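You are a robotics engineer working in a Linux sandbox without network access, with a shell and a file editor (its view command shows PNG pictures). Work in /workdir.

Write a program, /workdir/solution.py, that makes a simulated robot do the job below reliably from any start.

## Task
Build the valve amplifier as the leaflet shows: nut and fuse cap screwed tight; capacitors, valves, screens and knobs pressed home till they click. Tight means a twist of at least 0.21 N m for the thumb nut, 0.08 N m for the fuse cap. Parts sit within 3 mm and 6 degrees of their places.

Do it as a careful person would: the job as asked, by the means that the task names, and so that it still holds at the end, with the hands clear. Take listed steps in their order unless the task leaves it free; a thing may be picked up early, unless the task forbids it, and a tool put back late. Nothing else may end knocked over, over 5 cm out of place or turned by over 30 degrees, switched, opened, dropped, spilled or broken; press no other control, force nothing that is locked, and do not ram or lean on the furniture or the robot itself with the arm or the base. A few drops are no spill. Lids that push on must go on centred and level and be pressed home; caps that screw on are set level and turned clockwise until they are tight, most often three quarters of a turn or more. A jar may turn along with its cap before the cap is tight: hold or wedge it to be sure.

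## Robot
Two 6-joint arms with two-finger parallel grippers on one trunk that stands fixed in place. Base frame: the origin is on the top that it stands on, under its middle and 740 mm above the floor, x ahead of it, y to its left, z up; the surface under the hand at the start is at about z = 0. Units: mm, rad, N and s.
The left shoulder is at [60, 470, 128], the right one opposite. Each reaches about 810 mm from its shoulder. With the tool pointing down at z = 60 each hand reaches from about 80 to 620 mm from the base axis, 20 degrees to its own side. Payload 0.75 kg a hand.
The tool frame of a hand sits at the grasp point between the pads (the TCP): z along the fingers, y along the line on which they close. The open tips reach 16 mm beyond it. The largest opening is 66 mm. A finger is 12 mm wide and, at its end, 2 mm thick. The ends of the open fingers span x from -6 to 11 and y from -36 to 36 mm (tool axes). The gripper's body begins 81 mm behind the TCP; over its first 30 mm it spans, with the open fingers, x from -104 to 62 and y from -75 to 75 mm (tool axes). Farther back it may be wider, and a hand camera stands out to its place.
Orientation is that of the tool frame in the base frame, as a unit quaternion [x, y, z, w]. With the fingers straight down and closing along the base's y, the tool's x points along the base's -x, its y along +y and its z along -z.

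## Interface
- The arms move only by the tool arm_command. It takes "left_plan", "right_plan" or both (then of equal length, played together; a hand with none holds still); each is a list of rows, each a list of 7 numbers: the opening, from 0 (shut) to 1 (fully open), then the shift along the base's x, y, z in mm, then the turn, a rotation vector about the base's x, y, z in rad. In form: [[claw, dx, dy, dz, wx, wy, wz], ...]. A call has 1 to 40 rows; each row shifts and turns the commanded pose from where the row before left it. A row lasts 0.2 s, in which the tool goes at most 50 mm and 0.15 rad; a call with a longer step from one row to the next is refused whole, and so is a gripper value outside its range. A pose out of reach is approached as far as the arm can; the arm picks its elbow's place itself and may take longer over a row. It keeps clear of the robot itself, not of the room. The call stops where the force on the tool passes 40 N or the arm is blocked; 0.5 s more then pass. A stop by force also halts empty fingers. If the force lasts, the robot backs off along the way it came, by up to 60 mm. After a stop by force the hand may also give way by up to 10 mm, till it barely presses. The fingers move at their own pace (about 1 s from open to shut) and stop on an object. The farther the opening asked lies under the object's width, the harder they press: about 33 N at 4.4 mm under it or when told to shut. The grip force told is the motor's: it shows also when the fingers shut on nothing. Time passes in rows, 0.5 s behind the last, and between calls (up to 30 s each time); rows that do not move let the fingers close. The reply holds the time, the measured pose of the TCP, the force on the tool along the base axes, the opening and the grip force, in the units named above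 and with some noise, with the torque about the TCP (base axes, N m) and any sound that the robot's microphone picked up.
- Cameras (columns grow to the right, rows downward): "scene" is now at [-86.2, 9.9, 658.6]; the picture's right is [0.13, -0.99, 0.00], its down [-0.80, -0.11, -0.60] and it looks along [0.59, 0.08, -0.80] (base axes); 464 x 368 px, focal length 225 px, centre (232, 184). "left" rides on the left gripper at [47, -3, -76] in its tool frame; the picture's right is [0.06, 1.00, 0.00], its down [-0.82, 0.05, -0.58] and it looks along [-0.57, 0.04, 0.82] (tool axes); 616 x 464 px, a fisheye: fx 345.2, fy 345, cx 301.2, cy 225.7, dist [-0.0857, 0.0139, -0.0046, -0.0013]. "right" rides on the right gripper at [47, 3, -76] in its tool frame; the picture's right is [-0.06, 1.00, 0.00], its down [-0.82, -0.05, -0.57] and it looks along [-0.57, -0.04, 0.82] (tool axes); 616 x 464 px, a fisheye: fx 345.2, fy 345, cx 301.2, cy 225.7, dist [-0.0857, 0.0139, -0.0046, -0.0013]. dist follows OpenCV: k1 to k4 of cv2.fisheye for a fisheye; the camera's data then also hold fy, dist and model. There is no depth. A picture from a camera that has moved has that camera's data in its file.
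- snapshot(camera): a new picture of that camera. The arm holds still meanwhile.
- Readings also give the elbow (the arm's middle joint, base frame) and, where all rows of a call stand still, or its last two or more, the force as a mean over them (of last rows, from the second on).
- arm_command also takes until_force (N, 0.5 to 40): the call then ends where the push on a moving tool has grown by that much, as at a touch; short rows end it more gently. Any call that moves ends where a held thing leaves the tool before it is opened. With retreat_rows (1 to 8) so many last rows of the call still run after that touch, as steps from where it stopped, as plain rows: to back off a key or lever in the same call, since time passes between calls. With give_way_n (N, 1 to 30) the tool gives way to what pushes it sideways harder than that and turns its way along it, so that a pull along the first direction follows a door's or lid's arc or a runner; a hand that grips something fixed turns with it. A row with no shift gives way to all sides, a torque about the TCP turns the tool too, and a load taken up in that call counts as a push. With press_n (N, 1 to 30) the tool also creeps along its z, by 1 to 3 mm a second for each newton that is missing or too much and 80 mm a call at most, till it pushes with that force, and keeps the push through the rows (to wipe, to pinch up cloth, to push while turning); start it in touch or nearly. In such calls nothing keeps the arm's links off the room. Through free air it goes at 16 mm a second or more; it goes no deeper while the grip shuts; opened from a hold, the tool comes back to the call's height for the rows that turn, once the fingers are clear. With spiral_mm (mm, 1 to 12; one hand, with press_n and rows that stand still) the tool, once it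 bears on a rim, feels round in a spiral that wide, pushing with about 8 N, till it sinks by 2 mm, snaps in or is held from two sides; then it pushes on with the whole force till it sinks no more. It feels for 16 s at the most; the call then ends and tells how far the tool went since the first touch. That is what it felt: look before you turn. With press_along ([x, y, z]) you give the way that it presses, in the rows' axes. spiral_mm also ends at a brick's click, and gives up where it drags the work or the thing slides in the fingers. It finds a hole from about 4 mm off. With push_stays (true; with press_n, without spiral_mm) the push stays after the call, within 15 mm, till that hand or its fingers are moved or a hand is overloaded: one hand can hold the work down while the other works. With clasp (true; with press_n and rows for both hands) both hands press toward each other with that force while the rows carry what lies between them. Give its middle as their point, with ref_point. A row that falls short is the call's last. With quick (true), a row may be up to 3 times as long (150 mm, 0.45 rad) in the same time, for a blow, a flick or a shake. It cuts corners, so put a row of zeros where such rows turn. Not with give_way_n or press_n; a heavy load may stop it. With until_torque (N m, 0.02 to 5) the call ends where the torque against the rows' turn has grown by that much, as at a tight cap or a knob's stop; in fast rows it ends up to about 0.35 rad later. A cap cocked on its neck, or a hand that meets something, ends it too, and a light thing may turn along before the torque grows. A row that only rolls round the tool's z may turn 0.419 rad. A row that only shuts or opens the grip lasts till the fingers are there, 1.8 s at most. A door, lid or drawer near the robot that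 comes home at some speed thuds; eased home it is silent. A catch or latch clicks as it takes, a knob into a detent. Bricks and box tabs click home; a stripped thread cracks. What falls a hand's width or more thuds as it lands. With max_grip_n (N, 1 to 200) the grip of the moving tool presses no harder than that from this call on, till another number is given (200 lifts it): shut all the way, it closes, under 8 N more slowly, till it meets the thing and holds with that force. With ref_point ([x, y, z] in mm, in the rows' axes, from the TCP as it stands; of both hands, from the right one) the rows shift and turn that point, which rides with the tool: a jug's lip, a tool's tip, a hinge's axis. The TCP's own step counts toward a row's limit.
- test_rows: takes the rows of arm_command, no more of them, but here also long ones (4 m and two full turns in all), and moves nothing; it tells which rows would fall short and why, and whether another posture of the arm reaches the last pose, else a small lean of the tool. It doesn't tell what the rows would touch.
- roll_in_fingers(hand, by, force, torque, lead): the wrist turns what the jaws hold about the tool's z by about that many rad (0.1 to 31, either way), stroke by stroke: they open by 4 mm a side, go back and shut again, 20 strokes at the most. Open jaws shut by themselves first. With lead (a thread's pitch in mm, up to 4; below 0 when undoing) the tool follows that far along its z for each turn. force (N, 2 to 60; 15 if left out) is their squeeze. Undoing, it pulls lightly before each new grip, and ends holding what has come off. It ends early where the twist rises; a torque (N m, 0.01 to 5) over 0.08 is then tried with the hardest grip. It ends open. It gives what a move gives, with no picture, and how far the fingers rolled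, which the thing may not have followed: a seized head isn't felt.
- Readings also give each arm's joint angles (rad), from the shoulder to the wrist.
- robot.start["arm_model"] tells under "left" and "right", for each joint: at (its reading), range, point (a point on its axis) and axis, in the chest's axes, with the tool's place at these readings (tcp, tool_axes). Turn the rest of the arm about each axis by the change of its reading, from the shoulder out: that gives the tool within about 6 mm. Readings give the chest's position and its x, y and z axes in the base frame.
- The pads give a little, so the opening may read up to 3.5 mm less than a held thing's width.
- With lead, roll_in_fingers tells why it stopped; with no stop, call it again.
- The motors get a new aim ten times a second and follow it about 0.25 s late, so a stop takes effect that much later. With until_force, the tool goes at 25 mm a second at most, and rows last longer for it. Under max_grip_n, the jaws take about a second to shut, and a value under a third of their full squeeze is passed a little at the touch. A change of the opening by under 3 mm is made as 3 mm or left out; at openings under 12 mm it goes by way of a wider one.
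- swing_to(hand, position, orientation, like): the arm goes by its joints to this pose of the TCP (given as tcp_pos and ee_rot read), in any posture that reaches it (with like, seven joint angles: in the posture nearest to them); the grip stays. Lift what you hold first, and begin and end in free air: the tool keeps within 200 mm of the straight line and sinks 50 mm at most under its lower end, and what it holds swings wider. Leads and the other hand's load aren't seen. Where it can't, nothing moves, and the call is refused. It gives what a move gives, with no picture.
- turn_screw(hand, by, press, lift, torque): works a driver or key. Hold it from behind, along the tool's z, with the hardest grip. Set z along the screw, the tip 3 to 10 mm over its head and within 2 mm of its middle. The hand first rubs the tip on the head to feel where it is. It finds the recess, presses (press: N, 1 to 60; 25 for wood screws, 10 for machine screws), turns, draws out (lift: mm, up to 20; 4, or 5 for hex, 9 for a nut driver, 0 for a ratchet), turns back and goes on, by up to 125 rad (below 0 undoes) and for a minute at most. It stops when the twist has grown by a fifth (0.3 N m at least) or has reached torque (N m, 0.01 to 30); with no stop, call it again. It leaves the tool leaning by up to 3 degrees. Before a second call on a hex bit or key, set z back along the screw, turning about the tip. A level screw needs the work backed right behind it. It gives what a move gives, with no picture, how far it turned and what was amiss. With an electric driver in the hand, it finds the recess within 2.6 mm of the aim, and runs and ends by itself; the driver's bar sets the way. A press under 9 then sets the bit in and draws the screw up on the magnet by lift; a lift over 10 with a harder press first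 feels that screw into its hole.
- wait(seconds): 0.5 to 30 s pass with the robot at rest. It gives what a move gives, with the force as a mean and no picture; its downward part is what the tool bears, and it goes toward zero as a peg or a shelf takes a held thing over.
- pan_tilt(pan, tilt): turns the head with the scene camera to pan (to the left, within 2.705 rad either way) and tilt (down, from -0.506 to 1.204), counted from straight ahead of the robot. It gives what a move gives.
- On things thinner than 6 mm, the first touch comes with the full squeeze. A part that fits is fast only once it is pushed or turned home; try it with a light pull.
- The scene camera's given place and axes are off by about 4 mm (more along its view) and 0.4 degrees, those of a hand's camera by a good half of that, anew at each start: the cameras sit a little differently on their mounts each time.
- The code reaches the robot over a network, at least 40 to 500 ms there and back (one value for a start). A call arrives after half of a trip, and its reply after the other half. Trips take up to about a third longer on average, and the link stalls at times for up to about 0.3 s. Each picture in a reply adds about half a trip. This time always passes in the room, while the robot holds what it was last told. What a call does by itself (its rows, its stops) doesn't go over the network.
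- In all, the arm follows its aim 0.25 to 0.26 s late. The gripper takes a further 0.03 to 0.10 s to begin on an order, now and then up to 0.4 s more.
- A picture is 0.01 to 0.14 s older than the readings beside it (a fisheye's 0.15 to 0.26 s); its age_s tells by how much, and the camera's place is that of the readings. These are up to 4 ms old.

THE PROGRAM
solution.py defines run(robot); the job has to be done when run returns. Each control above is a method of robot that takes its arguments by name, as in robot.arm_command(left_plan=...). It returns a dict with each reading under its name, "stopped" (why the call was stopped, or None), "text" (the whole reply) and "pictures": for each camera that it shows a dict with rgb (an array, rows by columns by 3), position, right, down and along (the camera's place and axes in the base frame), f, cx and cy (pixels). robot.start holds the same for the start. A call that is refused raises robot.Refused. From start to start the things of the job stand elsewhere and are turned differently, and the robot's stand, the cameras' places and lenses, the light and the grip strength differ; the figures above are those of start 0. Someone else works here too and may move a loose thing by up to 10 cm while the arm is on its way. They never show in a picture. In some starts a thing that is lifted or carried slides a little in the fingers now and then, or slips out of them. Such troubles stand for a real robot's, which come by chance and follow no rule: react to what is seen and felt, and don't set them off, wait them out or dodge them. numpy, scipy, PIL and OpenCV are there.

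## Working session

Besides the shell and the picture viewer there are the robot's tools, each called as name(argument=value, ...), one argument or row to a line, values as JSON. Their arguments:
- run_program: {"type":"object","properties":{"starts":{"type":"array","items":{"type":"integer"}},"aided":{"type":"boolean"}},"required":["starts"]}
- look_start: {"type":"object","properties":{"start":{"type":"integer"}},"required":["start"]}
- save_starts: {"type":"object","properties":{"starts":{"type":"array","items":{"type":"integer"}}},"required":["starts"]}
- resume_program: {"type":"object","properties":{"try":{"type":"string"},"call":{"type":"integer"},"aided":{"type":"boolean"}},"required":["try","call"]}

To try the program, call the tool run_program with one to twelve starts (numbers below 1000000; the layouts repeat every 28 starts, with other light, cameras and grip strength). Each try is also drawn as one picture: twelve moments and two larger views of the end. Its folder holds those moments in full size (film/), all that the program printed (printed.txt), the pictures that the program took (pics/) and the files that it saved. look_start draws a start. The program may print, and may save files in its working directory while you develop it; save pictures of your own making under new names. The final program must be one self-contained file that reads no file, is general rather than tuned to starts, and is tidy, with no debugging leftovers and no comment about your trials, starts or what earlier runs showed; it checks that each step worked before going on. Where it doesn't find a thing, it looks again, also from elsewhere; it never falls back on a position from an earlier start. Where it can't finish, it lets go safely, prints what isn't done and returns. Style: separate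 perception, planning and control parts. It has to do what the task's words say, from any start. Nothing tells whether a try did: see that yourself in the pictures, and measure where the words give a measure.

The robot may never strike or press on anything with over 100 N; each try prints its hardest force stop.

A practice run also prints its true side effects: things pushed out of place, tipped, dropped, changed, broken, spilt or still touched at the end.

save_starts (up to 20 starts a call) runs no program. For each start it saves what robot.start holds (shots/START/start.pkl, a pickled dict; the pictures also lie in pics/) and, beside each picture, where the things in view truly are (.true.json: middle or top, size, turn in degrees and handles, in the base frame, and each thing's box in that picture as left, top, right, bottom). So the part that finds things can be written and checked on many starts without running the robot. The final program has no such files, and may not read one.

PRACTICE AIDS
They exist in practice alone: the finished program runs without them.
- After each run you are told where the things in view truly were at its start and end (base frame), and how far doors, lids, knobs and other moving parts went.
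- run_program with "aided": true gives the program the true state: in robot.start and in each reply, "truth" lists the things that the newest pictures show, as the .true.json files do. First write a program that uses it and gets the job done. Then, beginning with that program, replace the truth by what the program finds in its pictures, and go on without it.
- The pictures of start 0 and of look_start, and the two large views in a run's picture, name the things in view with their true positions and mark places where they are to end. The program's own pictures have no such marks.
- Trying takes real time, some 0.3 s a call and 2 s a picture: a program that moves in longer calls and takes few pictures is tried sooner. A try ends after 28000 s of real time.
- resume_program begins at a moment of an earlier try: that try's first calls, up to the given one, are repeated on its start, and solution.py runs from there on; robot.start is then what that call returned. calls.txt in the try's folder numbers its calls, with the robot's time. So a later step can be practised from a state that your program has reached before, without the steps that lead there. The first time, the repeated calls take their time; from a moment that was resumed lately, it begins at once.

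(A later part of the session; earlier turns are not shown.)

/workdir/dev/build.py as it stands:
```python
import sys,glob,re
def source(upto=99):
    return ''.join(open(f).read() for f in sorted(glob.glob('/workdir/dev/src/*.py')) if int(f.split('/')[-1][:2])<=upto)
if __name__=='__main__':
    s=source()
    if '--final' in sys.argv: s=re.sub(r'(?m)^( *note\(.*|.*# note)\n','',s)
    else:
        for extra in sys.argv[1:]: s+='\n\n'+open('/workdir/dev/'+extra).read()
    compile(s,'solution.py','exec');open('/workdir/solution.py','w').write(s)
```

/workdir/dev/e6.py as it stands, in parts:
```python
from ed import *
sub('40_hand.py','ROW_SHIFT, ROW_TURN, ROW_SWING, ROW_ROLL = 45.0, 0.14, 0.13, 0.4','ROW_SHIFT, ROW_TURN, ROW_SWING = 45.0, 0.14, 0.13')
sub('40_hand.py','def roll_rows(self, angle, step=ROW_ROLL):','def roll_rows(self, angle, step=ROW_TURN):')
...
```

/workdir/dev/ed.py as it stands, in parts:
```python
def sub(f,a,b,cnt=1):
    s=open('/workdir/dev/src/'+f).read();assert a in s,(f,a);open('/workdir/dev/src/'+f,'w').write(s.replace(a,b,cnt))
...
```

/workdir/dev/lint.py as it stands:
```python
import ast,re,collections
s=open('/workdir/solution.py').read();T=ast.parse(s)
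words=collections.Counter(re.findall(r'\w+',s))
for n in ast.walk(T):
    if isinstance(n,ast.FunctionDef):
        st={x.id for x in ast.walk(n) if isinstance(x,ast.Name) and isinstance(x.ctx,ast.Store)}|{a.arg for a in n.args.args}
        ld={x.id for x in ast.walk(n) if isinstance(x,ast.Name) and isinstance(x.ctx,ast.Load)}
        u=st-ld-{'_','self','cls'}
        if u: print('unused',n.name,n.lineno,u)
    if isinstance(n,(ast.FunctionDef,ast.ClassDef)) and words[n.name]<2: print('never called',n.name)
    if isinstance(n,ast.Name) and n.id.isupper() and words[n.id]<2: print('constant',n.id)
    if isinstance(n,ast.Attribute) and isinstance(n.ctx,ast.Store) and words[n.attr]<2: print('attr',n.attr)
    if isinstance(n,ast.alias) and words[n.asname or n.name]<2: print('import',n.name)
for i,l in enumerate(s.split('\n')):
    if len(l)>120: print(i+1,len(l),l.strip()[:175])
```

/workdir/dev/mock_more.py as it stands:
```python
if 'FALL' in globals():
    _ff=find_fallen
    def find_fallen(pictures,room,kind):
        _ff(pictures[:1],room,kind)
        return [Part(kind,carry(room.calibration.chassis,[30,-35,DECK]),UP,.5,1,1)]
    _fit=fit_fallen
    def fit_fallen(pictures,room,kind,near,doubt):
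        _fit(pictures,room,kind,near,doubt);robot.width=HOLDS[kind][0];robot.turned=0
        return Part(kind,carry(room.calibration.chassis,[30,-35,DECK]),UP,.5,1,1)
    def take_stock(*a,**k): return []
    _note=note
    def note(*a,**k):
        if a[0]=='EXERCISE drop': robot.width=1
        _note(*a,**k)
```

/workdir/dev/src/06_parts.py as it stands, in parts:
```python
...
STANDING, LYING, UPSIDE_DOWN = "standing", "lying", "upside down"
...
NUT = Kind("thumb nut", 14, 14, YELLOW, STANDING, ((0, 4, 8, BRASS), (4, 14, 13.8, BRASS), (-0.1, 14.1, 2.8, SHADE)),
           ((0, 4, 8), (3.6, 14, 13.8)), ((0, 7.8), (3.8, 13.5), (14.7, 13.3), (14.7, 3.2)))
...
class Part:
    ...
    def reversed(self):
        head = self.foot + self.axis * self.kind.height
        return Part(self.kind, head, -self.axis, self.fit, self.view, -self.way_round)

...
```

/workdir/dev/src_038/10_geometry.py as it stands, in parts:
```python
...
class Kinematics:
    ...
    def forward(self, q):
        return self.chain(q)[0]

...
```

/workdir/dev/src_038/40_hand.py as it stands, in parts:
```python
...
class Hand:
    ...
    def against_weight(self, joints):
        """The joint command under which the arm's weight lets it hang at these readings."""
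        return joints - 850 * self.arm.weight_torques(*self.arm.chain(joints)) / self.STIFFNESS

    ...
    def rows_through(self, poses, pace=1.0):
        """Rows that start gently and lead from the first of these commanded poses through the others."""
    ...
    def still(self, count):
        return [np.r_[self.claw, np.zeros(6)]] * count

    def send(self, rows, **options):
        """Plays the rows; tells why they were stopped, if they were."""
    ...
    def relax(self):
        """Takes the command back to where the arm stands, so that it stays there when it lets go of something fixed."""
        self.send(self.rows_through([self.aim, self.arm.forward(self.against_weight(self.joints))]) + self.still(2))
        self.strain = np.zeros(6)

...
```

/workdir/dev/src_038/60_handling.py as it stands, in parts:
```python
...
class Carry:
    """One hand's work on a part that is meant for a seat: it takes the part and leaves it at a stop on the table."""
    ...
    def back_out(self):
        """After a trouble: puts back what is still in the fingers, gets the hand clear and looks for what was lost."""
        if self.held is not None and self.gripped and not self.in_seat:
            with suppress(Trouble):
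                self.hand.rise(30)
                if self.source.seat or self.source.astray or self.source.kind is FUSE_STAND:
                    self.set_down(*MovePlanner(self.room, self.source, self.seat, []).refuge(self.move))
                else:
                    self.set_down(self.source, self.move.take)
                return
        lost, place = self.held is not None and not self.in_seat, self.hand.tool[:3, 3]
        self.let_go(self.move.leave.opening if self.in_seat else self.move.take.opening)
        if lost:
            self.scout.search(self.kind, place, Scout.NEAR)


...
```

```bash
cd /workdir/dev; cat > e203.py <<'E'
from ed import *
sub('40_hand.py','''        self.send(self.rows_through([self.aim, self.arm.forward(self.against_weight(self.joints))]) + self.still(2))
        self.strain''','''        with suppress(Trouble):
            self.send(self.rows_through([self.aim, self.arm.forward(self.against_weight(self.joints))]) + self.still(2))
        self.strain''')
E
python3 e203.py; cat > dbg_nut.py <<'E'
# ---- practice only: the nut is first turned on its head, then the job goes on as it would
STEPS=STEPS[:3];LIE=[True];_collar=collar_shows;_down=Carry.set_down
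def collar_shows(picture,nut): return _collar(picture,nut.reversed() if LIE[0] else nut)
def set_down(self,stop,stance):
    _down(self,stop,stance)
    if self.kind is NUT and stop.state==STANDING and LIE[0]: LIE[0]=False;note('EXERCISE nut is on its head now')
Carry.set_down=set_down
E
mv mock_more.py mock_more.off; cat mock.py | head -60; python3 build.py dbg_plain.py dbg_nut.py; python3 lint.py; awk 'length>120' src/*
```

```text
"""Dry run of solution.py on a kinematic mock, to catch Python errors."""
import sys,os,pickle,random
src=open('/workdir/solution.py').read();exec(compile(src,'solution.py','exec'))
sys.path.insert(0,'/workdir/dev');from tools import load
run_name=sys.argv[1];D=load(run_name);os.makedirs('/tmp/mock',exist_ok=True);os.chdir('/tmp/mock');open('notes.txt','w')
class Robot:
    class Refused(Exception): pass
    def __init__(s):
        s.start=pickle.load(open('/workdir/shots/%d/start.pkl'%(int(run_name.split('start')[1])%28),'rb'));s.t=0;s.arms={h:Kinematics(h) for h in SIDES}
        s.q={h:np.array(s.start[h+'_joint angles'])[[0,1,3,4,5,6]] for h in SIDES};s.aim={h:s.arms[h].forward(s.q[h]) for h in SIDES};s.gap={h:66. for h in SIDES};s.width=20;s.turned=0
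    def reply(s,stopped=None,text=''):
        r=dict(t=s.t,stopped=stopped,text=text,pictures=s.start['pictures'])
        for h in SIDES: r.update({h+'_joint angles':np.insert(s.q[h],2,0).round(3),h+'_tcp_pos':s.arms[h].forward(s.q[h])[:3,3],h+'_ft_force':[0,0,0],h+'_moment':[0,0,0],h+'_finger_gap':s.gap[h]})
        return r
    def snapshot(s,camera): s.t+=.4;return s.reply()
    def pan_tilt(s,pan,tilt): return s.reply()
    def wait(s,seconds): return s.reply()
    def arm_command(s,left_plan=None,right_plan=None,**o):
        text='';s.t+=.8
        for h,pl in (('left',left_plan),('right',right_plan)):
            if pl is None: continue
            assert 1<=len(pl)<=40
            for i,r in enumerate(pl):
                r=np.array(r);assert np.isfinite(r).all() and 0<=r[0]<=1 and np.linalg.norm(r[1:4])<=50
                w=np.linalg.norm(r[4:]);assert w<=.15 or (w<=.419 and not r[1:4].any() and np.linalg.norm(np.cross(unit(r[4:]),s.aim[h][:3,2]))<.01),r
                if 'until_torque' in o and s.turned>30: s.aim[h]=s.arms[h].forward(s.q[h]);return s.reply('the torque grew','')
                s.aim[h]=nudged(s.aim[h],r[1:]);s.t+=.2;q=s.arms[h].solve(s.aim[h])
                if np.isnan(q).any() or (q<Kinematics.LOW).any() or (q>Kinematics.HIGH).any(): print('out of reach',h,q);text='out of reach';continue
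                tq=s.arms[h].weight_torques(*s.arms[h].chain(q));q=q+850*tq/Hand.STIFFNESS;pl_=Hand.PLAY+Hand.PLAY_PER_LOAD*np.abs(tq)*.9;s.q[h]=np.clip(s.q[h],q-pl_,q+pl_);s.gap[h]=r[0]*66 if r[0] else s.width-1
                if o.get('until_force',99)<10 and i==4: return s.reply('force',"on the row's line")
                if 'until_torque' in o:
                    s.turned+=w
                    if s.turned>30: s.aim[h]=s.arms[h].forward(s.q[h]);return s.reply('the torque grew','')
            if text or 'press_n' in o: s.aim[h]=s.arms[h].forward(s.q[h])
        return s.reply(None,text)|({'heard':'snap'} if random.random()<.3 else {})
robot=Robot();KINDS={k.name:k for k in KIT}
def survey(self):
    self.model.__dict__.update({k:v for k,v in D['cal'].items() if k!='arms'});room=self.room=self.rig.room=Room(self.model,D['leaflet'],D.get('wall',2000))
    for hand in self.rig.hands.values(): hand.correct(hand.parking,200,0)
    room.parts=[Part(KINDS[n],f,a,fit,1,1) for n,f,a,fit,w in pickle.load(open(f'/workdir/dev/stock_{run_name}.pkl','rb'))]
    for e in D['log']:
        if 'joints' in e:
            P=Picture(e['data']);P.taken=e['side'],e['joints'],e['gap'];self.rig.place(P);room.bare|=bare_cells(P,room.cells)
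    room.update_clutter();spots=room.cells[::4,::4].reshape(-1,3)+UP*10;self.spots=np.r_[spots[room.in_work_area(spots)],carry(self.model.chassis,np.stack(np.meshgrid(np.arange(-150,151,20),np.arange(-90,91,20),[50]),-1).reshape(-1,3))]
    for side,hand in self.rig.hands.items(): self.set_up_camera(hand)
Scout.survey=survey
def refit(picture,part,doubt,rays=500):
    if part.state!=UPSIDE_DOWN: robot.width=HOLDS[payload(part).kind][0];robot.turned=0
    return Part(part.kind,part.foot,part.axis,.8 if part.state!=UPSIDE_DOWN else 0,1,1)
def track_chassis(picture,camera,*a): return camera,np.eye(6)*100,1.0
def fit_edges(picture,kind,frame,*a): return frame
def seen_close(picture,part): return refit(picture,part,8)
if os.path.exists('/workdir/dev/mock_more.py'): exec(open('/workdir/dev/mock_more.py').read())
run(robot);print('t',robot.t)
never called VARIANT
unused refit 789 {'place'}
2220 256 note('look', part.kind.name, seen.state, 'fit', float(seen.fit), 'view', seen.view, 'way', float(part.way_round), float(seen.way_round), 'moved', seen.middle - part.middle, 't
2245 151 note('track', float(share), 'shift', (picture.place @ inverse(camera) @ inverse(self.model.chassis) @ np.r_[held.foot, 1])[:3] - held.foot)
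2431 127 note('peck', self.offset - UP * entry, 57.3 * (self.part.axis @ self.chassis[:3, :3])[:2], hand.force, hand.gap, bears)
2579 125 note('slow', torque, 'by %.3f' % abs(self.hand.posture[5] - before), self.hand.force, self.offset, self.hand.gap)
2703 192 note('plan', move.side, move.grip.slant, float(move.cost), move.take.opening - move.grip.width, part.middle, part.axis, '->', move.stop and (move.stop.middle, move.stop.state)
2753 167 QUIET=('_tcp_pos','_ee_rot','_ft_force','_moment','_finger_gap','_grasp_force','_joint angles','_elbow','chest ','head pan','joints allow','mean force','stops so far')
2758 199 pickle.dump(dict(log=LOG,cal=rig.calibration.__dict__|{'arms':None},leaflet=room.leaflet if room else None,wall=room.wall if room else 2000,bare=room.bare if room else None),o
2767 169 open('notes.txt','a').write('[%d %.0fs] '%(len(LOG),t[-1] if t else 0)+' '.join(str(x) if not isinstance(x,float) else '%.2f'%x for x in a).replace('array','')+'\n')
2773 159 extra=' | '.join(l for l in r['text'].split('\n') if l.strip() and not any(k in l for k in QUIET) and not l.startswith('t:') and not l.startswith('truth'))
2774 342 LOG.append(dict(kind=control,args=a,o={k:v for k,v in r.items() if k not in('pictures','text','truth') and 'chest' not in k and 'elbow' not in k},tool={h:x.tool for h,x in sel
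2778 121 if 'truth' in r: LOG[-1]['truth']=[(t['name'],t['centre'],t.get('tilt'),t.get('foot_top_z')) for t in r['truth']]
2779 140 if self.room: LOG[-1].update(parts=[(p.kind.name,p.foot,p.axis) for p in self.room.parts],filled=[s.name for s in self.room.filled])
2782 158 p=_look(self);LOG[-1].update(place=p.place,side=self.side,gap=self.gap,joints=self.joints,mount=self.model.mount(self.side),balance=self.balance);return p
            note('look', part.kind.name, seen.state, 'fit', float(seen.fit), 'view', seen.view, 'way', float(part.way_round), float(seen.way_round), 'moved', seen.middle - part.middle, 'turn', math.degrees(math.acos(np.clip(seen.axis @ part.axis, -1, 1))))
            note('track', float(share), 'shift', (picture.place @ inverse(camera) @ inverse(self.model.chassis) @ np.r_[held.foot, 1])[:3] - held.foot)
        note('peck', self.offset - UP * entry, 57.3 * (self.part.axis @ self.chassis[:3, :3])[:2], hand.force, hand.gap, bears)
            note('slow', torque, 'by %.3f' % abs(self.hand.posture[5] - before), self.hand.force, self.offset, self.hand.gap)
                note('plan', move.side, move.grip.slant, float(move.cost), move.take.opening - move.grip.width, part.middle, part.axis, '->', move.stop and (move.stop.middle, move.stop.state))
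```

```bash
cd /workdir/dev; OMP_NUM_THREADS=1 timeout 300 python3 mock.py 009_start22 | tail
```

```text
The amplifier is built.
t 313.7999999999939
[2 6s] ===== transformer
[21 41s] ===== clamp disc
[40 73s] ===== thumb nut
[54 99s] EXERCISE nut is on its head now
```

run_program(
  starts=[392,397,414,419],
  aided=true,
)

```text
start 392: the program ran to its end; ended at 694 s after 274 calls; force stops 0; side effects: none; picture: runs/039_start392/film.png
truly, at the start (base frame, mm): amplifier chassis middle [348.0, 50.0, 46.0], turned -90.0 degrees; ring transformer middle [305.0, 281.0, 15.0], turned -163.0 degrees; clamp disc middle [333.0, 503.0, 6.0], turned -27.0 degrees; fuse middle [368.0, -166.0, 20.0], turned -111.0 degrees; thumb nut middle [416.0, -222.0, 7.0], turned 70.0 degrees; blue capacitor middle [147.0, 90.0, 15.0], turned -35.0 degrees; blue capacitor middle [451.0, -152.0, 15.0], turned 165.0 degrees; red rectifier valve middle [221.0, -144.0, 13.0], turned 112.0 degrees; large black valve middle [598.0, 455.0, 16.0], turned 178.0 degrees; large black valve middle [409.0, 277.0, 16.0], turned 124.0 degrees; small green valve middle [514.0, 365.0, 10.0], turned -3.0 degrees; valve screen middle [107.0, -8.0, 15.0], turned 62.0 degrees; small green valve middle [358.0, -254.0, 10.0], turned -146.0 degrees; valve screen middle [171.0, 355.0, 15.0], turned -126.0 degrees; small green valve middle [223.0, 435.0, 10.0], turned 142.0 degrees; valve screen middle [537.0, -203.0, 15.0], turned 108.0 degrees
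truly, at the end (base frame, mm): amplifier chassis middle [348.0, 50.0, 46.0], turned -90.0 degrees; ring transformer middle [408.0, 158.0, 55.0], turned 162.0 degrees; clamp disc middle [409.0, 158.0, 75.0], turned -103.0 degrees; fuse middle [368.0, -166.0, 20.0], turned -111.0 degrees; thumb nut middle [408.0, 158.0, 88.0], turned -39.0 degrees; blue capacitor middle [147.0, 90.0, 15.0], turned -35.0 degrees; blue capacitor middle [451.0, -152.0, 15.0], turned 165.0 degrees; red rectifier valve middle [190.0, -221.0, 13.0], turned -163.0 degrees; large black valve middle [598.0, 455.0, 16.0], turned 178.0 degrees; large black valve middle [409.0, 277.0, 16.0], turned 124.0 degrees; small green valve middle [514.0, 365.0, 10.0], turned -3.0 degrees; valve screen middle [107.0, -8.0, 15.0], turned -28.0 degrees; small green valve middle [358.0, -254.0, 10.0], turned -146.0 degrees; valve screen middle [171.0, 355.0, 15.0], turned -126.0 degrees; small green valve middle [223.0, 435.0, 10.0], turned 142.0 degrees; valve screen middle [537.0, -203.0, 15.0], turned 108.0 degrees
The amplifier is built.

start 397: the program ran to its end; ended at 625 s after 233 calls; force stops 0; side effects: none; picture: runs/039_start397/film.png
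truly, at the start (base frame, mm): amplifier chassis middle [379.0, 64.0, 46.0], turned -86.0 degrees; ring transformer middle [550.0, 351.0, 15.0], turned 9.0 degrees; clamp disc middle [345.0, 311.0, 6.0], turned 82.0 degrees; fuse middle [307.0, -145.0, 20.0], turned -94.0 degrees; thumb nut middle [226.0, -127.0, 7.0], turned -131.0 degrees; blue capacitor middle [255.0, -204.0, 15.0], turned 101.0 degrees; blue capacitor middle [377.0, -252.0, 15.0], turned 41.0 degrees; red rectifier valve middle [406.0, -169.0, 13.0], turned 88.0 degrees; large black valve middle [163.0, 222.0, 16.0], turned 6.0 degrees; large black valve middle [251.0, 444.0, 16.0], turned 71.0 degrees; small green valve middle [343.0, 402.0, 10.0], turned -152.0 degrees; valve screen middle [277.0, -287.0, 15.0], turned 134.0 degrees; small green valve middle [545.0, -341.0, 10.0], turned -22.0 degrees; valve screen middle [495.0, 445.0, 15.0], turned 11.0 degrees; small green valve middle [237.0, 347.0, 10.0], turned 106.0 degrees; valve screen middle [449.0, -291.0, 15.0], turned 93.0 degrees
truly, at the end (base frame, mm): amplifier chassis middle [379.0, 64.0, 46.0], turned -86.0 degrees; ring transformer middle [431.0, 175.0, 55.0], turned -39.0 degrees; clamp disc middle [432.0, 176.0, 75.0], turned 49.0 degrees; fuse middle [307.0, -145.0, 20.0], turned -94.0 degrees; thumb nut middle [431.0, 176.0, 88.0], turned -44.0 degrees; blue capacitor middle [255.0, -204.0, 15.0], turned 101.0 degrees; blue capacitor middle [377.0, -252.0, 15.0], turned 41.0 degrees; red rectifier valve middle [406.0, -169.0, 13.0], turned 88.0 degrees; large black valve middle [163.0, 222.0, 16.0], turned 6.0 degrees; large black valve middle [251.0, 444.0, 16.0], turned 71.0 degrees; small green valve middle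 [343.0, 402.0, 10.0], turned -152.0 degrees; valve screen middle [277.0, -287.0, 15.0], turned 134.0 degrees; small green valve middle [545.0, -341.0, 10.0], turned -22.0 degrees; valve screen middle [495.0, 445.0, 15.0], turned 11.0 degrees; small green valve middle [237.0, 347.0, 10.0], turned 106.0 degrees; valve screen middle [449.0, -291.0, 15.0], turned 93.0 degrees
The amplifier is built.

start 414: the program ran to its end; ended at 684 s after 275 calls; force stops 0; side effects: none; picture: runs/039_start414/film.png
truly, at the start (base frame, mm): amplifier chassis middle [298.0, 0.0, 46.0], turned -90.0 degrees; ring transformer middle [162.0, 304.0, 15.0], turned -106.0 degrees; clamp disc middle [299.0, 319.0, 6.0], turned 115.0 degrees; fuse middle [252.0, -206.0, 20.0], turned -102.0 degrees; thumb nut middle [431.0, -316.0, 7.0], turned -86.0 degrees; blue capacitor middle [224.0, -264.0, 15.0], turned -87.0 degrees; blue capacitor middle [135.0, 29.0, 15.0], turned -45.0 degrees; red rectifier valve middle [339.0, -208.0, 13.0], turned -146.0 degrees; large black valve middle [475.0, 426.0, 16.0], turned -52.0 degrees; large black valve middle [344.0, 231.0, 16.0], turned -95.0 degrees; small green valve middle [456.0, 257.0, 10.0], turned -90.0 degrees; valve screen middle [502.0, -289.0, 15.0], turned 166.0 degrees; small green valve middle [410.0, -194.0, 10.0], turned -70.0 degrees; valve screen middle [61.0, 135.0, 15.0], turned 42.0 degrees; small green valve middle [587.0, 241.0, 10.0], turned 81.0 degrees; valve screen middle [324.0, -286.0, 15.0], turned 72.0 degrees
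truly, at the end (base frame, mm): amplifier chassis middle [298.0, 0.0, 46.0], turned -90.0 degrees; ring transformer middle [358.0, 108.0, 55.0], turned -113.0 degrees; clamp disc middle [357.0, 108.0, 75.0], turned 76.0 degrees; fuse middle [252.0, -206.0, 20.0], turned -102.0 degrees; thumb nut middle [358.0, 108.0, 88.0], turned -95.0 degrees; blue capacitor middle [224.0, -264.0, 15.0], turned -87.0 degrees; blue capacitor middle [135.0, 29.0, 15.0], turned -45.0 degrees; red rectifier valve middle [339.0, -208.0, 13.0], turned -146.0 degrees; large black valve middle [475.0, 426.0, 16.0], turned -52.0 degrees; large black valve middle [344.0, 231.0, 16.0], turned -95.0 degrees; small green valve middle [456.0, 257.0, 10.0], turned -90.0 degrees; valve screen middle [502.0, -289.0, 15.0], turned 166.0 degrees; small green valve middle [410.0, -194.0, 10.0], turned -70.0 degrees; valve screen middle [61.0, 135.0, 15.0], turned 42.0 degrees; small green valve middle [587.0, 241.0, 10.0], turned 81.0 degrees; valve screen middle [324.0, -286.0, 15.0], turned 72.0 degrees
The amplifier is built.

start 419: the program ran to its end; ended at 636 s after 253 calls; force stops 0; side effects: none; picture: runs/039_start419/film.png
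truly, at the start (base frame, mm): amplifier chassis middle [303.0, 144.0, 46.0], turned 176.0 degrees; ring transformer middle [310.0, 311.0, 15.0], turned -151.0 degrees; clamp disc middle [454.0, 393.0, 6.0], turned 180.0 degrees; fuse middle [269.0, -38.0, 20.0], turned -71.0 degrees; thumb nut middle [331.0, 2.0, 7.0], turned -9.0 degrees; blue capacitor middle [389.0, -84.0, 15.0], turned -173.0 degrees; blue capacitor middle [414.0, -223.0, 15.0], turned -88.0 degrees; red rectifier valve middle [157.0, -59.0, 13.0], turned -57.0 degrees; large black valve middle [95.0, 327.0, 16.0], turned -75.0 degrees; large black valve middle [370.0, 541.0, 16.0], turned -89.0 degrees; small green valve middle [275.0, 415.0, 10.0], turned -33.0 degrees; valve screen middle [437.0, -148.0, 15.0], turned -161.0 degrees; small green valve middle [393.0, -291.0, 10.0], turned 106.0 degrees; valve screen middle [206.0, 516.0, 15.0], turned 178.0 degrees; small green valve middle [297.0, 566.0, 10.0], turned -100.0 degrees; valve screen middle [571.0, -128.0, 15.0], turned -142.0 degrees
truly, at the end (base frame, mm): amplifier chassis middle [303.0, 144.0, 46.0], turned 176.0 degrees; ring transformer middle [407.0, 77.0, 55.0], turned -66.0 degrees; clamp disc middle [407.0, 77.0, 75.0], turned -110.0 degrees; fuse middle [269.0, -38.0, 20.0], turned -71.0 degrees; thumb nut middle [407.0, 76.0, 88.0], turned -70.0 degrees; blue capacitor middle [389.0, -84.0, 15.0], turned -173.0 degrees; blue capacitor middle [414.0, -223.0, 15.0], turned -88.0 degrees; red rectifier valve middle [157.0, -59.0, 13.0], turned -57.0 degrees; large black valve middle [95.0, 327.0, 16.0], turned -75.0 degrees; large black valve middle [370.0, 541.0, 16.0], turned -89.0 degrees; small green valve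 middle [275.0, 415.0, 10.0], turned -33.0 degrees; valve screen middle [437.0, -148.0, 15.0], turned -161.0 degrees; small green valve middle [393.0, -291.0, 10.0], turned 106.0 degrees; valve screen middle [206.0, 516.0, 15.0], turned 178.0 degrees; small green valve middle [297.0, 566.0, 10.0], turned -100.0 degrees; valve screen middle [571.0, -128.0, 15.0], turned -142.0 degrees
The amplifier is built.
```

```bash
cd /workdir/dev; for s in 392 397 414 419; do echo "== $s"; sed -n '/===== thumb/,$p' /workdir/runs/039_start$s/notes.txt | grep -E "look|plan|TROUBLE|EXER|touch|TIGHT| at " | sed -E 's/ +/ /g; s/\[ /[/g; s/ \]/]/g; s/view 1.00 //; s/thumb nut //' | cut -c1-120; done; python3 build.py --final; python3 lint.py; OMP_NUM_THREADS=1 timeout 100 python3 mock.py 009_start22 | tail -3
```

```text
== 392
[92 220s] look upside down fit 0.94 way 0.00 0.46 moved [0.4 0.9 -0.] turn 180.00
[92 220s] plan right -142 52.22 16.00 [417.8 -221.2 7.] [-0. -0. -1.] -> (([500., -300., 14.]), 'lying')
[96 232s] at False [0.4 -0.3 -1.7] [7.2 1.6 8.4]
[97 234s] at False [0.4 -0.3 -1.7] [0.6 -0.8 7.1]
[102 245s] touch z off 4.24 [0.2 -0.5 1.5]
[106 254s] look lying fit 0.69 way 1.00 2.74 moved [-8.8 -5.8 0.] turn 2.42
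[106 254s] plan right -48 20.94 16.00 [491.9 -306.6 14.] [0.7 -0.7 -0.] -> (([180., -60., 7.]), 'standing')
[110 263s] at False [0.4 -0.7 1.5] [1.3 0.1 2.3]
[115 276s] touch z off 8.69 [-0.1 3. -0.8]
[116 277s] touch z off 8.62 [0.9 3.5 0.6]
[117 279s] touch z off 8.71 [2.6 3. 0.7]
[119 282s] EXERCISE nut is on its head now
[122 291s] look upside down fit 0.64 way 1.00 1.15 moved [-1.1 -7.1 0.] turn 180.00
[125 304s] look upside down fit 0.49 way 1.15 0.41 moved [0.7 3.3 0.] turn 0.00
[125 304s] plan right -142 52.80 16.00 [181.3 -62. 7.] [-0. -0. -1.] -> (([100., -100., 14.]), 'lying')
[129 315s] at False [-0.6 -0.2 -3.4] [-1.7 -2.7 9.6]
[130 317s] at False [-0.6 -0.2 -3.3] [-2.6 -3.7 11.8]
[135 330s] touch z off 1.72 [0.7 3.1 -0.4]
[140 346s] look lying fit 0.66 way 1.00 3.06 moved [2.6 -6.7 0.] turn 5.36
[140 346s] plan left 36 20.06 16.00 [102.4 -106.1 14.] [0.6 0.8 -0.] -> (([180., 180., 7.]), 'standing')
[144 358s] at False [-0.1 0.2 -1.3] [1.3 -1.5 3.2]
[149 370s] touch z off 1.28 [0.2 -2.2 -0.4]
[153 376s] look standing fit 0.88 way 1.00 0.55 moved [0.1 1.3 0.] turn 0.00
[153 376s] plan left 0 0.17 16.00 [180.1 179. 7.] [0. 0. 1.] -> None
[157 385s] at False [0.7 -0.3 2.1] [-0.2 -0.5 2.3]
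[268 682s] TIGHT 38.13
== 397
[97 239s] look upside down fit 0.92 way 0.00 0.50 moved [-0.3 0.7 0.] turn 180.00
[97 239s] plan right -142 50.75 16.00 [228.9 -125.4 7.] [-0. -0. -1.] -> (([140., -140., 14.]), 'lying')
[101 250s] at False [1.2 0.7 -1.4] [0.1 -0.3 4.1]
[106 262s] touch z off -0.10 [-1.2 -1.1 0.4]
[110 271s] look lying fit 0.75 way 1.00 1.92 moved [0.2 -0.2 0.] turn 0.62
[110 271s] plan right -48 19.49 16.00 [139.6 -140.9 14.] [-1. 0. -0.] -> (([140., 140., 7.]), 'standing')
[114 280s] at False [-0.4 0.9 -0.1] [-0.4 1.1 3.2]
[119 295s] touch z off 3.73 [-0.9 0.1 1.5]
[121 299s] EXERCISE nut is on its head now
[124 307s] look upside down fit 0.88 way 1.00 1.13 moved [0.4 1.9 0.] turn 180.00
[124 307s] plan left -142 49.66 16.00 [137.6 145.9 7.] [-0. -0. -1.] -> (([100., 100., 14.]), 'lying')
[128 318s] at False [0.3 -0.8 1.5] [-0.2 -1. 2.9]
[133 332s] touch z off -5.13 [0.3 -2. -0.4]
[137 341s] look lying fit 0.69 way 1.00 3.12 moved [-2.4 -6.9 0.] turn 2.92
[137 341s] plan left -48 18.00 16.00 [96.5 90. 14.] [0.7 -0.7 0.] -> (([140., 140., 7.]), 'standing')
[141 351s] at False [0.9 0.3 0.1] [0.5 -1.1 2.3]
[146 363s] touch z off 2.95 [0. -0.1 0.2]
[150 370s] look standing fit 0.90 way 1.00 0.50 moved [1.3 -1.2 0.] turn 0.00
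[150 370s] plan left 0 0.18 16.00 [141.9 137. 7.] [0. 0. 1.] -> None
[154 379s] at False [0.3 0.3 0.1] [-0.4 -1.9 2.7]
[227 613s] TIGHT 38.12
== 414
[133 279s] look upside down fit 0.98 way 0.00 0.44 moved [-0.9 0.1 -0.] turn 180.00
[133 279s] plan right -142 54.66 16.00 [430.2 -317.3 7.] [-0. -0. -1.] -> (([460., -380., 14.]), 'lying')
[137 290s] at False [-0.2 0.2 -3.5] [-11.4 -2.6 7.9]
[138 292s] at False [-0.3 0.2 -3.4] [-9.6 -4.1 8.8]
[143 303s] touch z off 2.09 [1.6 0.6 -0.2]
[147 312s] look lying fit 0.83 way 1.00 2.70 moved [-2.3 5. 0.] turn 0.55
[147 312s] plan right -48 23.11 16.00 [459.2 -375.3 14.] [0.7 -0.7 -0.] -> (([140., -100., 7.]), 'standing')
[151 321s] at False [-0. 0.1 0.3] [1.3 0. 3.6]
[156 334s] touch z off 2.59 [0.8 2.2 -0.4]
[158 338s] EXERCISE nut is on its head now
[161 346s] look upside down fit 0.87 way 1.00 0.96 moved [-5. 0.5 0.] turn 180.00
[164 358s] look upside down fit 0.60 way 0.96 0.87 moved [1. -0.6 0.] turn 0.00
[164 358s] plan right -142 55.32 16.00 [133.6 -96.5 7.] [-0. -0. -1.] -> (([100., -100., 14.]), 'lying')
[168 370s] at False [-0.4 1.1 0.9] [0. -3.4 2.6]
[173 384s] touch z off -2.52 [-0.5 2.1 -1.1]
[178 400s] look lying fit 0.77 way 1.00 2.78 moved [-1.5 2.7 0.] turn 3.85
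[178 400s] plan left 43 21.07 16.00 [100.4 -97.4 14.] [0.7 0.8 0.] -> (([260., 300., 7.]), 'standing')
[182 412s] at False [0.3 -0.3 -0.4] [1.4 -0.8 2.1]
[187 425s] touch z off 0.67 [3.4 -1.9 0.5]
[191 431s] look standing fit 0.87 way 1.00 0.43 moved [0.4 -1. 0.] turn 0.00
[191 431s] plan left 0 0.17 16.00 [260.8 299.8 7.] [0. 0. 1.] -> None
[194 438s] at False [-0.1 -0.4 0.5] [0.5 0.5 3.1]
[269 673s] TIGHT 38.11
== 419
[103 230s] look upside down fit 0.93 way 0.00 0.53 moved [0.8 -1.2 0.] turn 180.00
[106 239s] look upside down fit 0.45 way 0.53 0.48 moved [-2.6 3.3 0.] turn 0.00
[106 239s] plan right -142 52.85 16.00 [325.6 3. 7.] [-0. -0. -1.] -> (([260., -140., 14.]), 'lying')
[110 250s] at False [0.1 0.1 -0.5] [-1.8 -2.2 4.3]
[115 261s] touch z off 1.38 [1.5 1.5 -0.2]
[119 272s] look lying fit 0.89 way 1.00 1.90 moved [-0.8 -6.9 0.] turn 3.45
[119 272s] plan right 36 20.89 16.00 [261.5 -145.6 14.] [1. -0.1 -0.] -> (([340., -20., 7.]), 'standing')
[123 282s] at False [-0. 0.3 -0.4] [-1.4 -1.8 2.2]
[128 294s] touch z off 1.96 [2.2 4.8 -0.1]
[130 297s] EXERCISE nut is on its head now
[133 307s] look upside down fit 0.88 way 1.00 0.87 moved [-2.3 -3.4 0.] turn 180.00
[136 318s] look upside down fit 0.66 way 0.87 0.83 moved [1.3 2.2 0.] turn 0.00
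[136 318s] plan right -142 52.11 16.00 [343.4 -16.4 7.] [-0. -0. -1.] -> (([260., -140., 14.]), 'lying')
[140 328s] at False [0. -0.1 -1.5] [-1.9 -1.2 5.8]
[141 330s] at False [0.1 -0.3 -1.5] [-4.5 -4.3 11.4]
[146 343s] touch z off 1.60 [1. 3.1 0.1]
[150 354s] look lying fit 0.86 way 1.00 2.98 moved [-1.6 -4.9 0.] turn 0.98
[150 354s] plan right 36 20.88 16.00 [259.1 -143.3 14.] [1. -0. 0.] -> (([340., -20., 7.]), 'standing')
[154 364s] at False [1. 0.2 -0.5] [-2.5 -1.8 2.6]
[159 375s] touch z off 2.62 [1. -0.1 1.2]
[164 388s] look standing fit 0.93 way 1.00 0.48 moved [-0.9 -4. 0.] turn 0.00
[164 388s] plan left 0 1.05 16.00 [340.5 -20.2 7.] [0. 0. 1.] -> None
[169 398s] at False [0.6 -0.6 2.9] [6.5 -10.5 6.1]
[247 627s] TIGHT 37.99
unused refit 789 {'place'}
The amplifier is built.
t 1572.8000000001146
```

```bash
cd /workdir/dev; cp -r src src_040; cp ../solution.py final_040.py; head -40 ../solution.py; grep -n -i -E "note|debug|trial |truth|start [0-9]|open\(|print\(|TODO|pickle" ../solution.py; awk 'length>120' ../solution.py; wc ../solution.py; sed -n 783,800p ../solution.py; python3 -m pyflakes ../solution.py 2>&1 | head
```

```text
"""Builds the valve amplifier as its leaflet shows."""
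import math
from contextlib import suppress
from dataclasses import dataclass
from functools import cached_property, lru_cache
from itertools import cycle, islice

import cv2
import numpy as np
from scipy.spatial.transform import Rotation


# =====================================================================================================
# The kit and the robot (mm). The chassis frame has x from V1 to V6, y towards the back, z up from the table.
# =====================================================================================================

DECK = 40.0
DECK_HALF = (160.0, 100.0)
RIM_TOP = 49.0
BOLT, BOLT_TOP, PAD_RADIUS = (-108.0, 60.0), 92.0, 30.5
FUSE_HOLDER, HOLDER_TOP = (117.8, 61.8), 58.0
VALVE_RINGS = {"V1": (-134.0, -6.0, 12.0, 14.9), "V2": (-80.0, -6.0, 9.4, 12.0), "V3": (-28.0, -6.0, 9.4, 12.0),
               "V4": (24.0, -6.0, 9.4, 12.0), "V5": (79.0, -6.0, 13.9, 16.9), "V6": (135.0, -6.0, 13.9, 16.9)}
CLIP_RINGS = {"C1": (-20.0, 62.0, 16.5), "C2": (45.0, 62.0, 16.5)}
DIALS, DIAL_RADIUS, SHAFT_TOP = {"GAIN": (-70.0, -66.0), "TONE": (0.0, -66.0), "LEVEL": (70.0, -66.0)}, 17.0, 52.0
LEAFLET_SIZE, LEAFLET_LEAN = (420.0, 300.0), math.radians(30)

SIDES = ("left", "right")
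ROBOT_POSTS = [(0, 0, 59, 52), (0, 0, 45, 105), (-8, 0, 28, 700), (60, 470, 105, 25), (60, -470, 105, 25),
               (60, 470, 98, 215), (60, -470, 98, 215)]    # x, y, radius, top
MAX_GAP = 66.0
TIP, TIP_EDGES, PAD = 16.0, np.array([-6.0, 11.0]), np.array([3.0, 0.0, 9.5])
CAMERA_MOUNTS = {"left": ((-28.10, -26.45, 83.60), (47.0, -2.8, -75.75)),
                 "right": ((-26.88, -28.53, 90.17), (47.0, 2.8, -75.75))}

(PLAIN, WARM, WOOD, BLUE, GREEN, GREENISH, RED, REDDISH, ORANGE, YELLOW, BRASS, BAND, GREY, DARK, SHADE, LIT, SMOKY,
 SILVER, MIRROR, METAL, GLASS) = range(21)
STANDING, LYING, UPSIDE_DOWN = "standing", "lying", "upside down"


2699:            print("The amplifier is built.")
2701:            print(f"Stopped, since {trouble}. Not done: {', '.join(seat.name for seat in undone)}.")
  2709  16495 138039 ../solution.py
    def worth(self, side, read):
        """How much a sighting at this posture would tell."""
        slopes = self.camera_slopes(side, read, self.error_terms(side, read))[1] / self.UNMODELLED[:, None]
        own = slice(self.PER_ARM * SIDES.index(side), self.PER_ARM * (SIDES.index(side) + 1))
        return np.linalg.slogdet(np.eye(6) + slopes @ self.covariance[own, own] @ slopes.T / 2)[1]

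    def refit(self):
        n = self.PER_ARM
        spread = np.r_[self.SPREAD, self.SPREAD, np.tile([8.0, 8.0, 0.03], len(self.chassis_places))]
        normal = np.diag(spread ** -2.0)
        pull = -normal @ np.r_[self.errors["left"], self.errors["right"],
                               (np.array(self.chassis_places) - self.chassis_guesses).ravel()]
        for side, read, terms, seen, weight, epoch in self.sightings:
            slopes, first, column = np.zeros((6, len(spread))), n * SIDES.index(side), 2 * n + 3 * epoch
            camera, slopes[:, first:first + n] = self.camera_slopes(side, read, terms)
            chassis = self.chassis_frame(self.chassis_places[epoch])
            slopes[0, column] = slopes[1, column + 1] = -1
            slopes[:, column + 2] = -np.r_[np.cross(UP, camera[:3, 3] - chassis[:3, 3]), UP]
python3.13: No module named pyflakes
```

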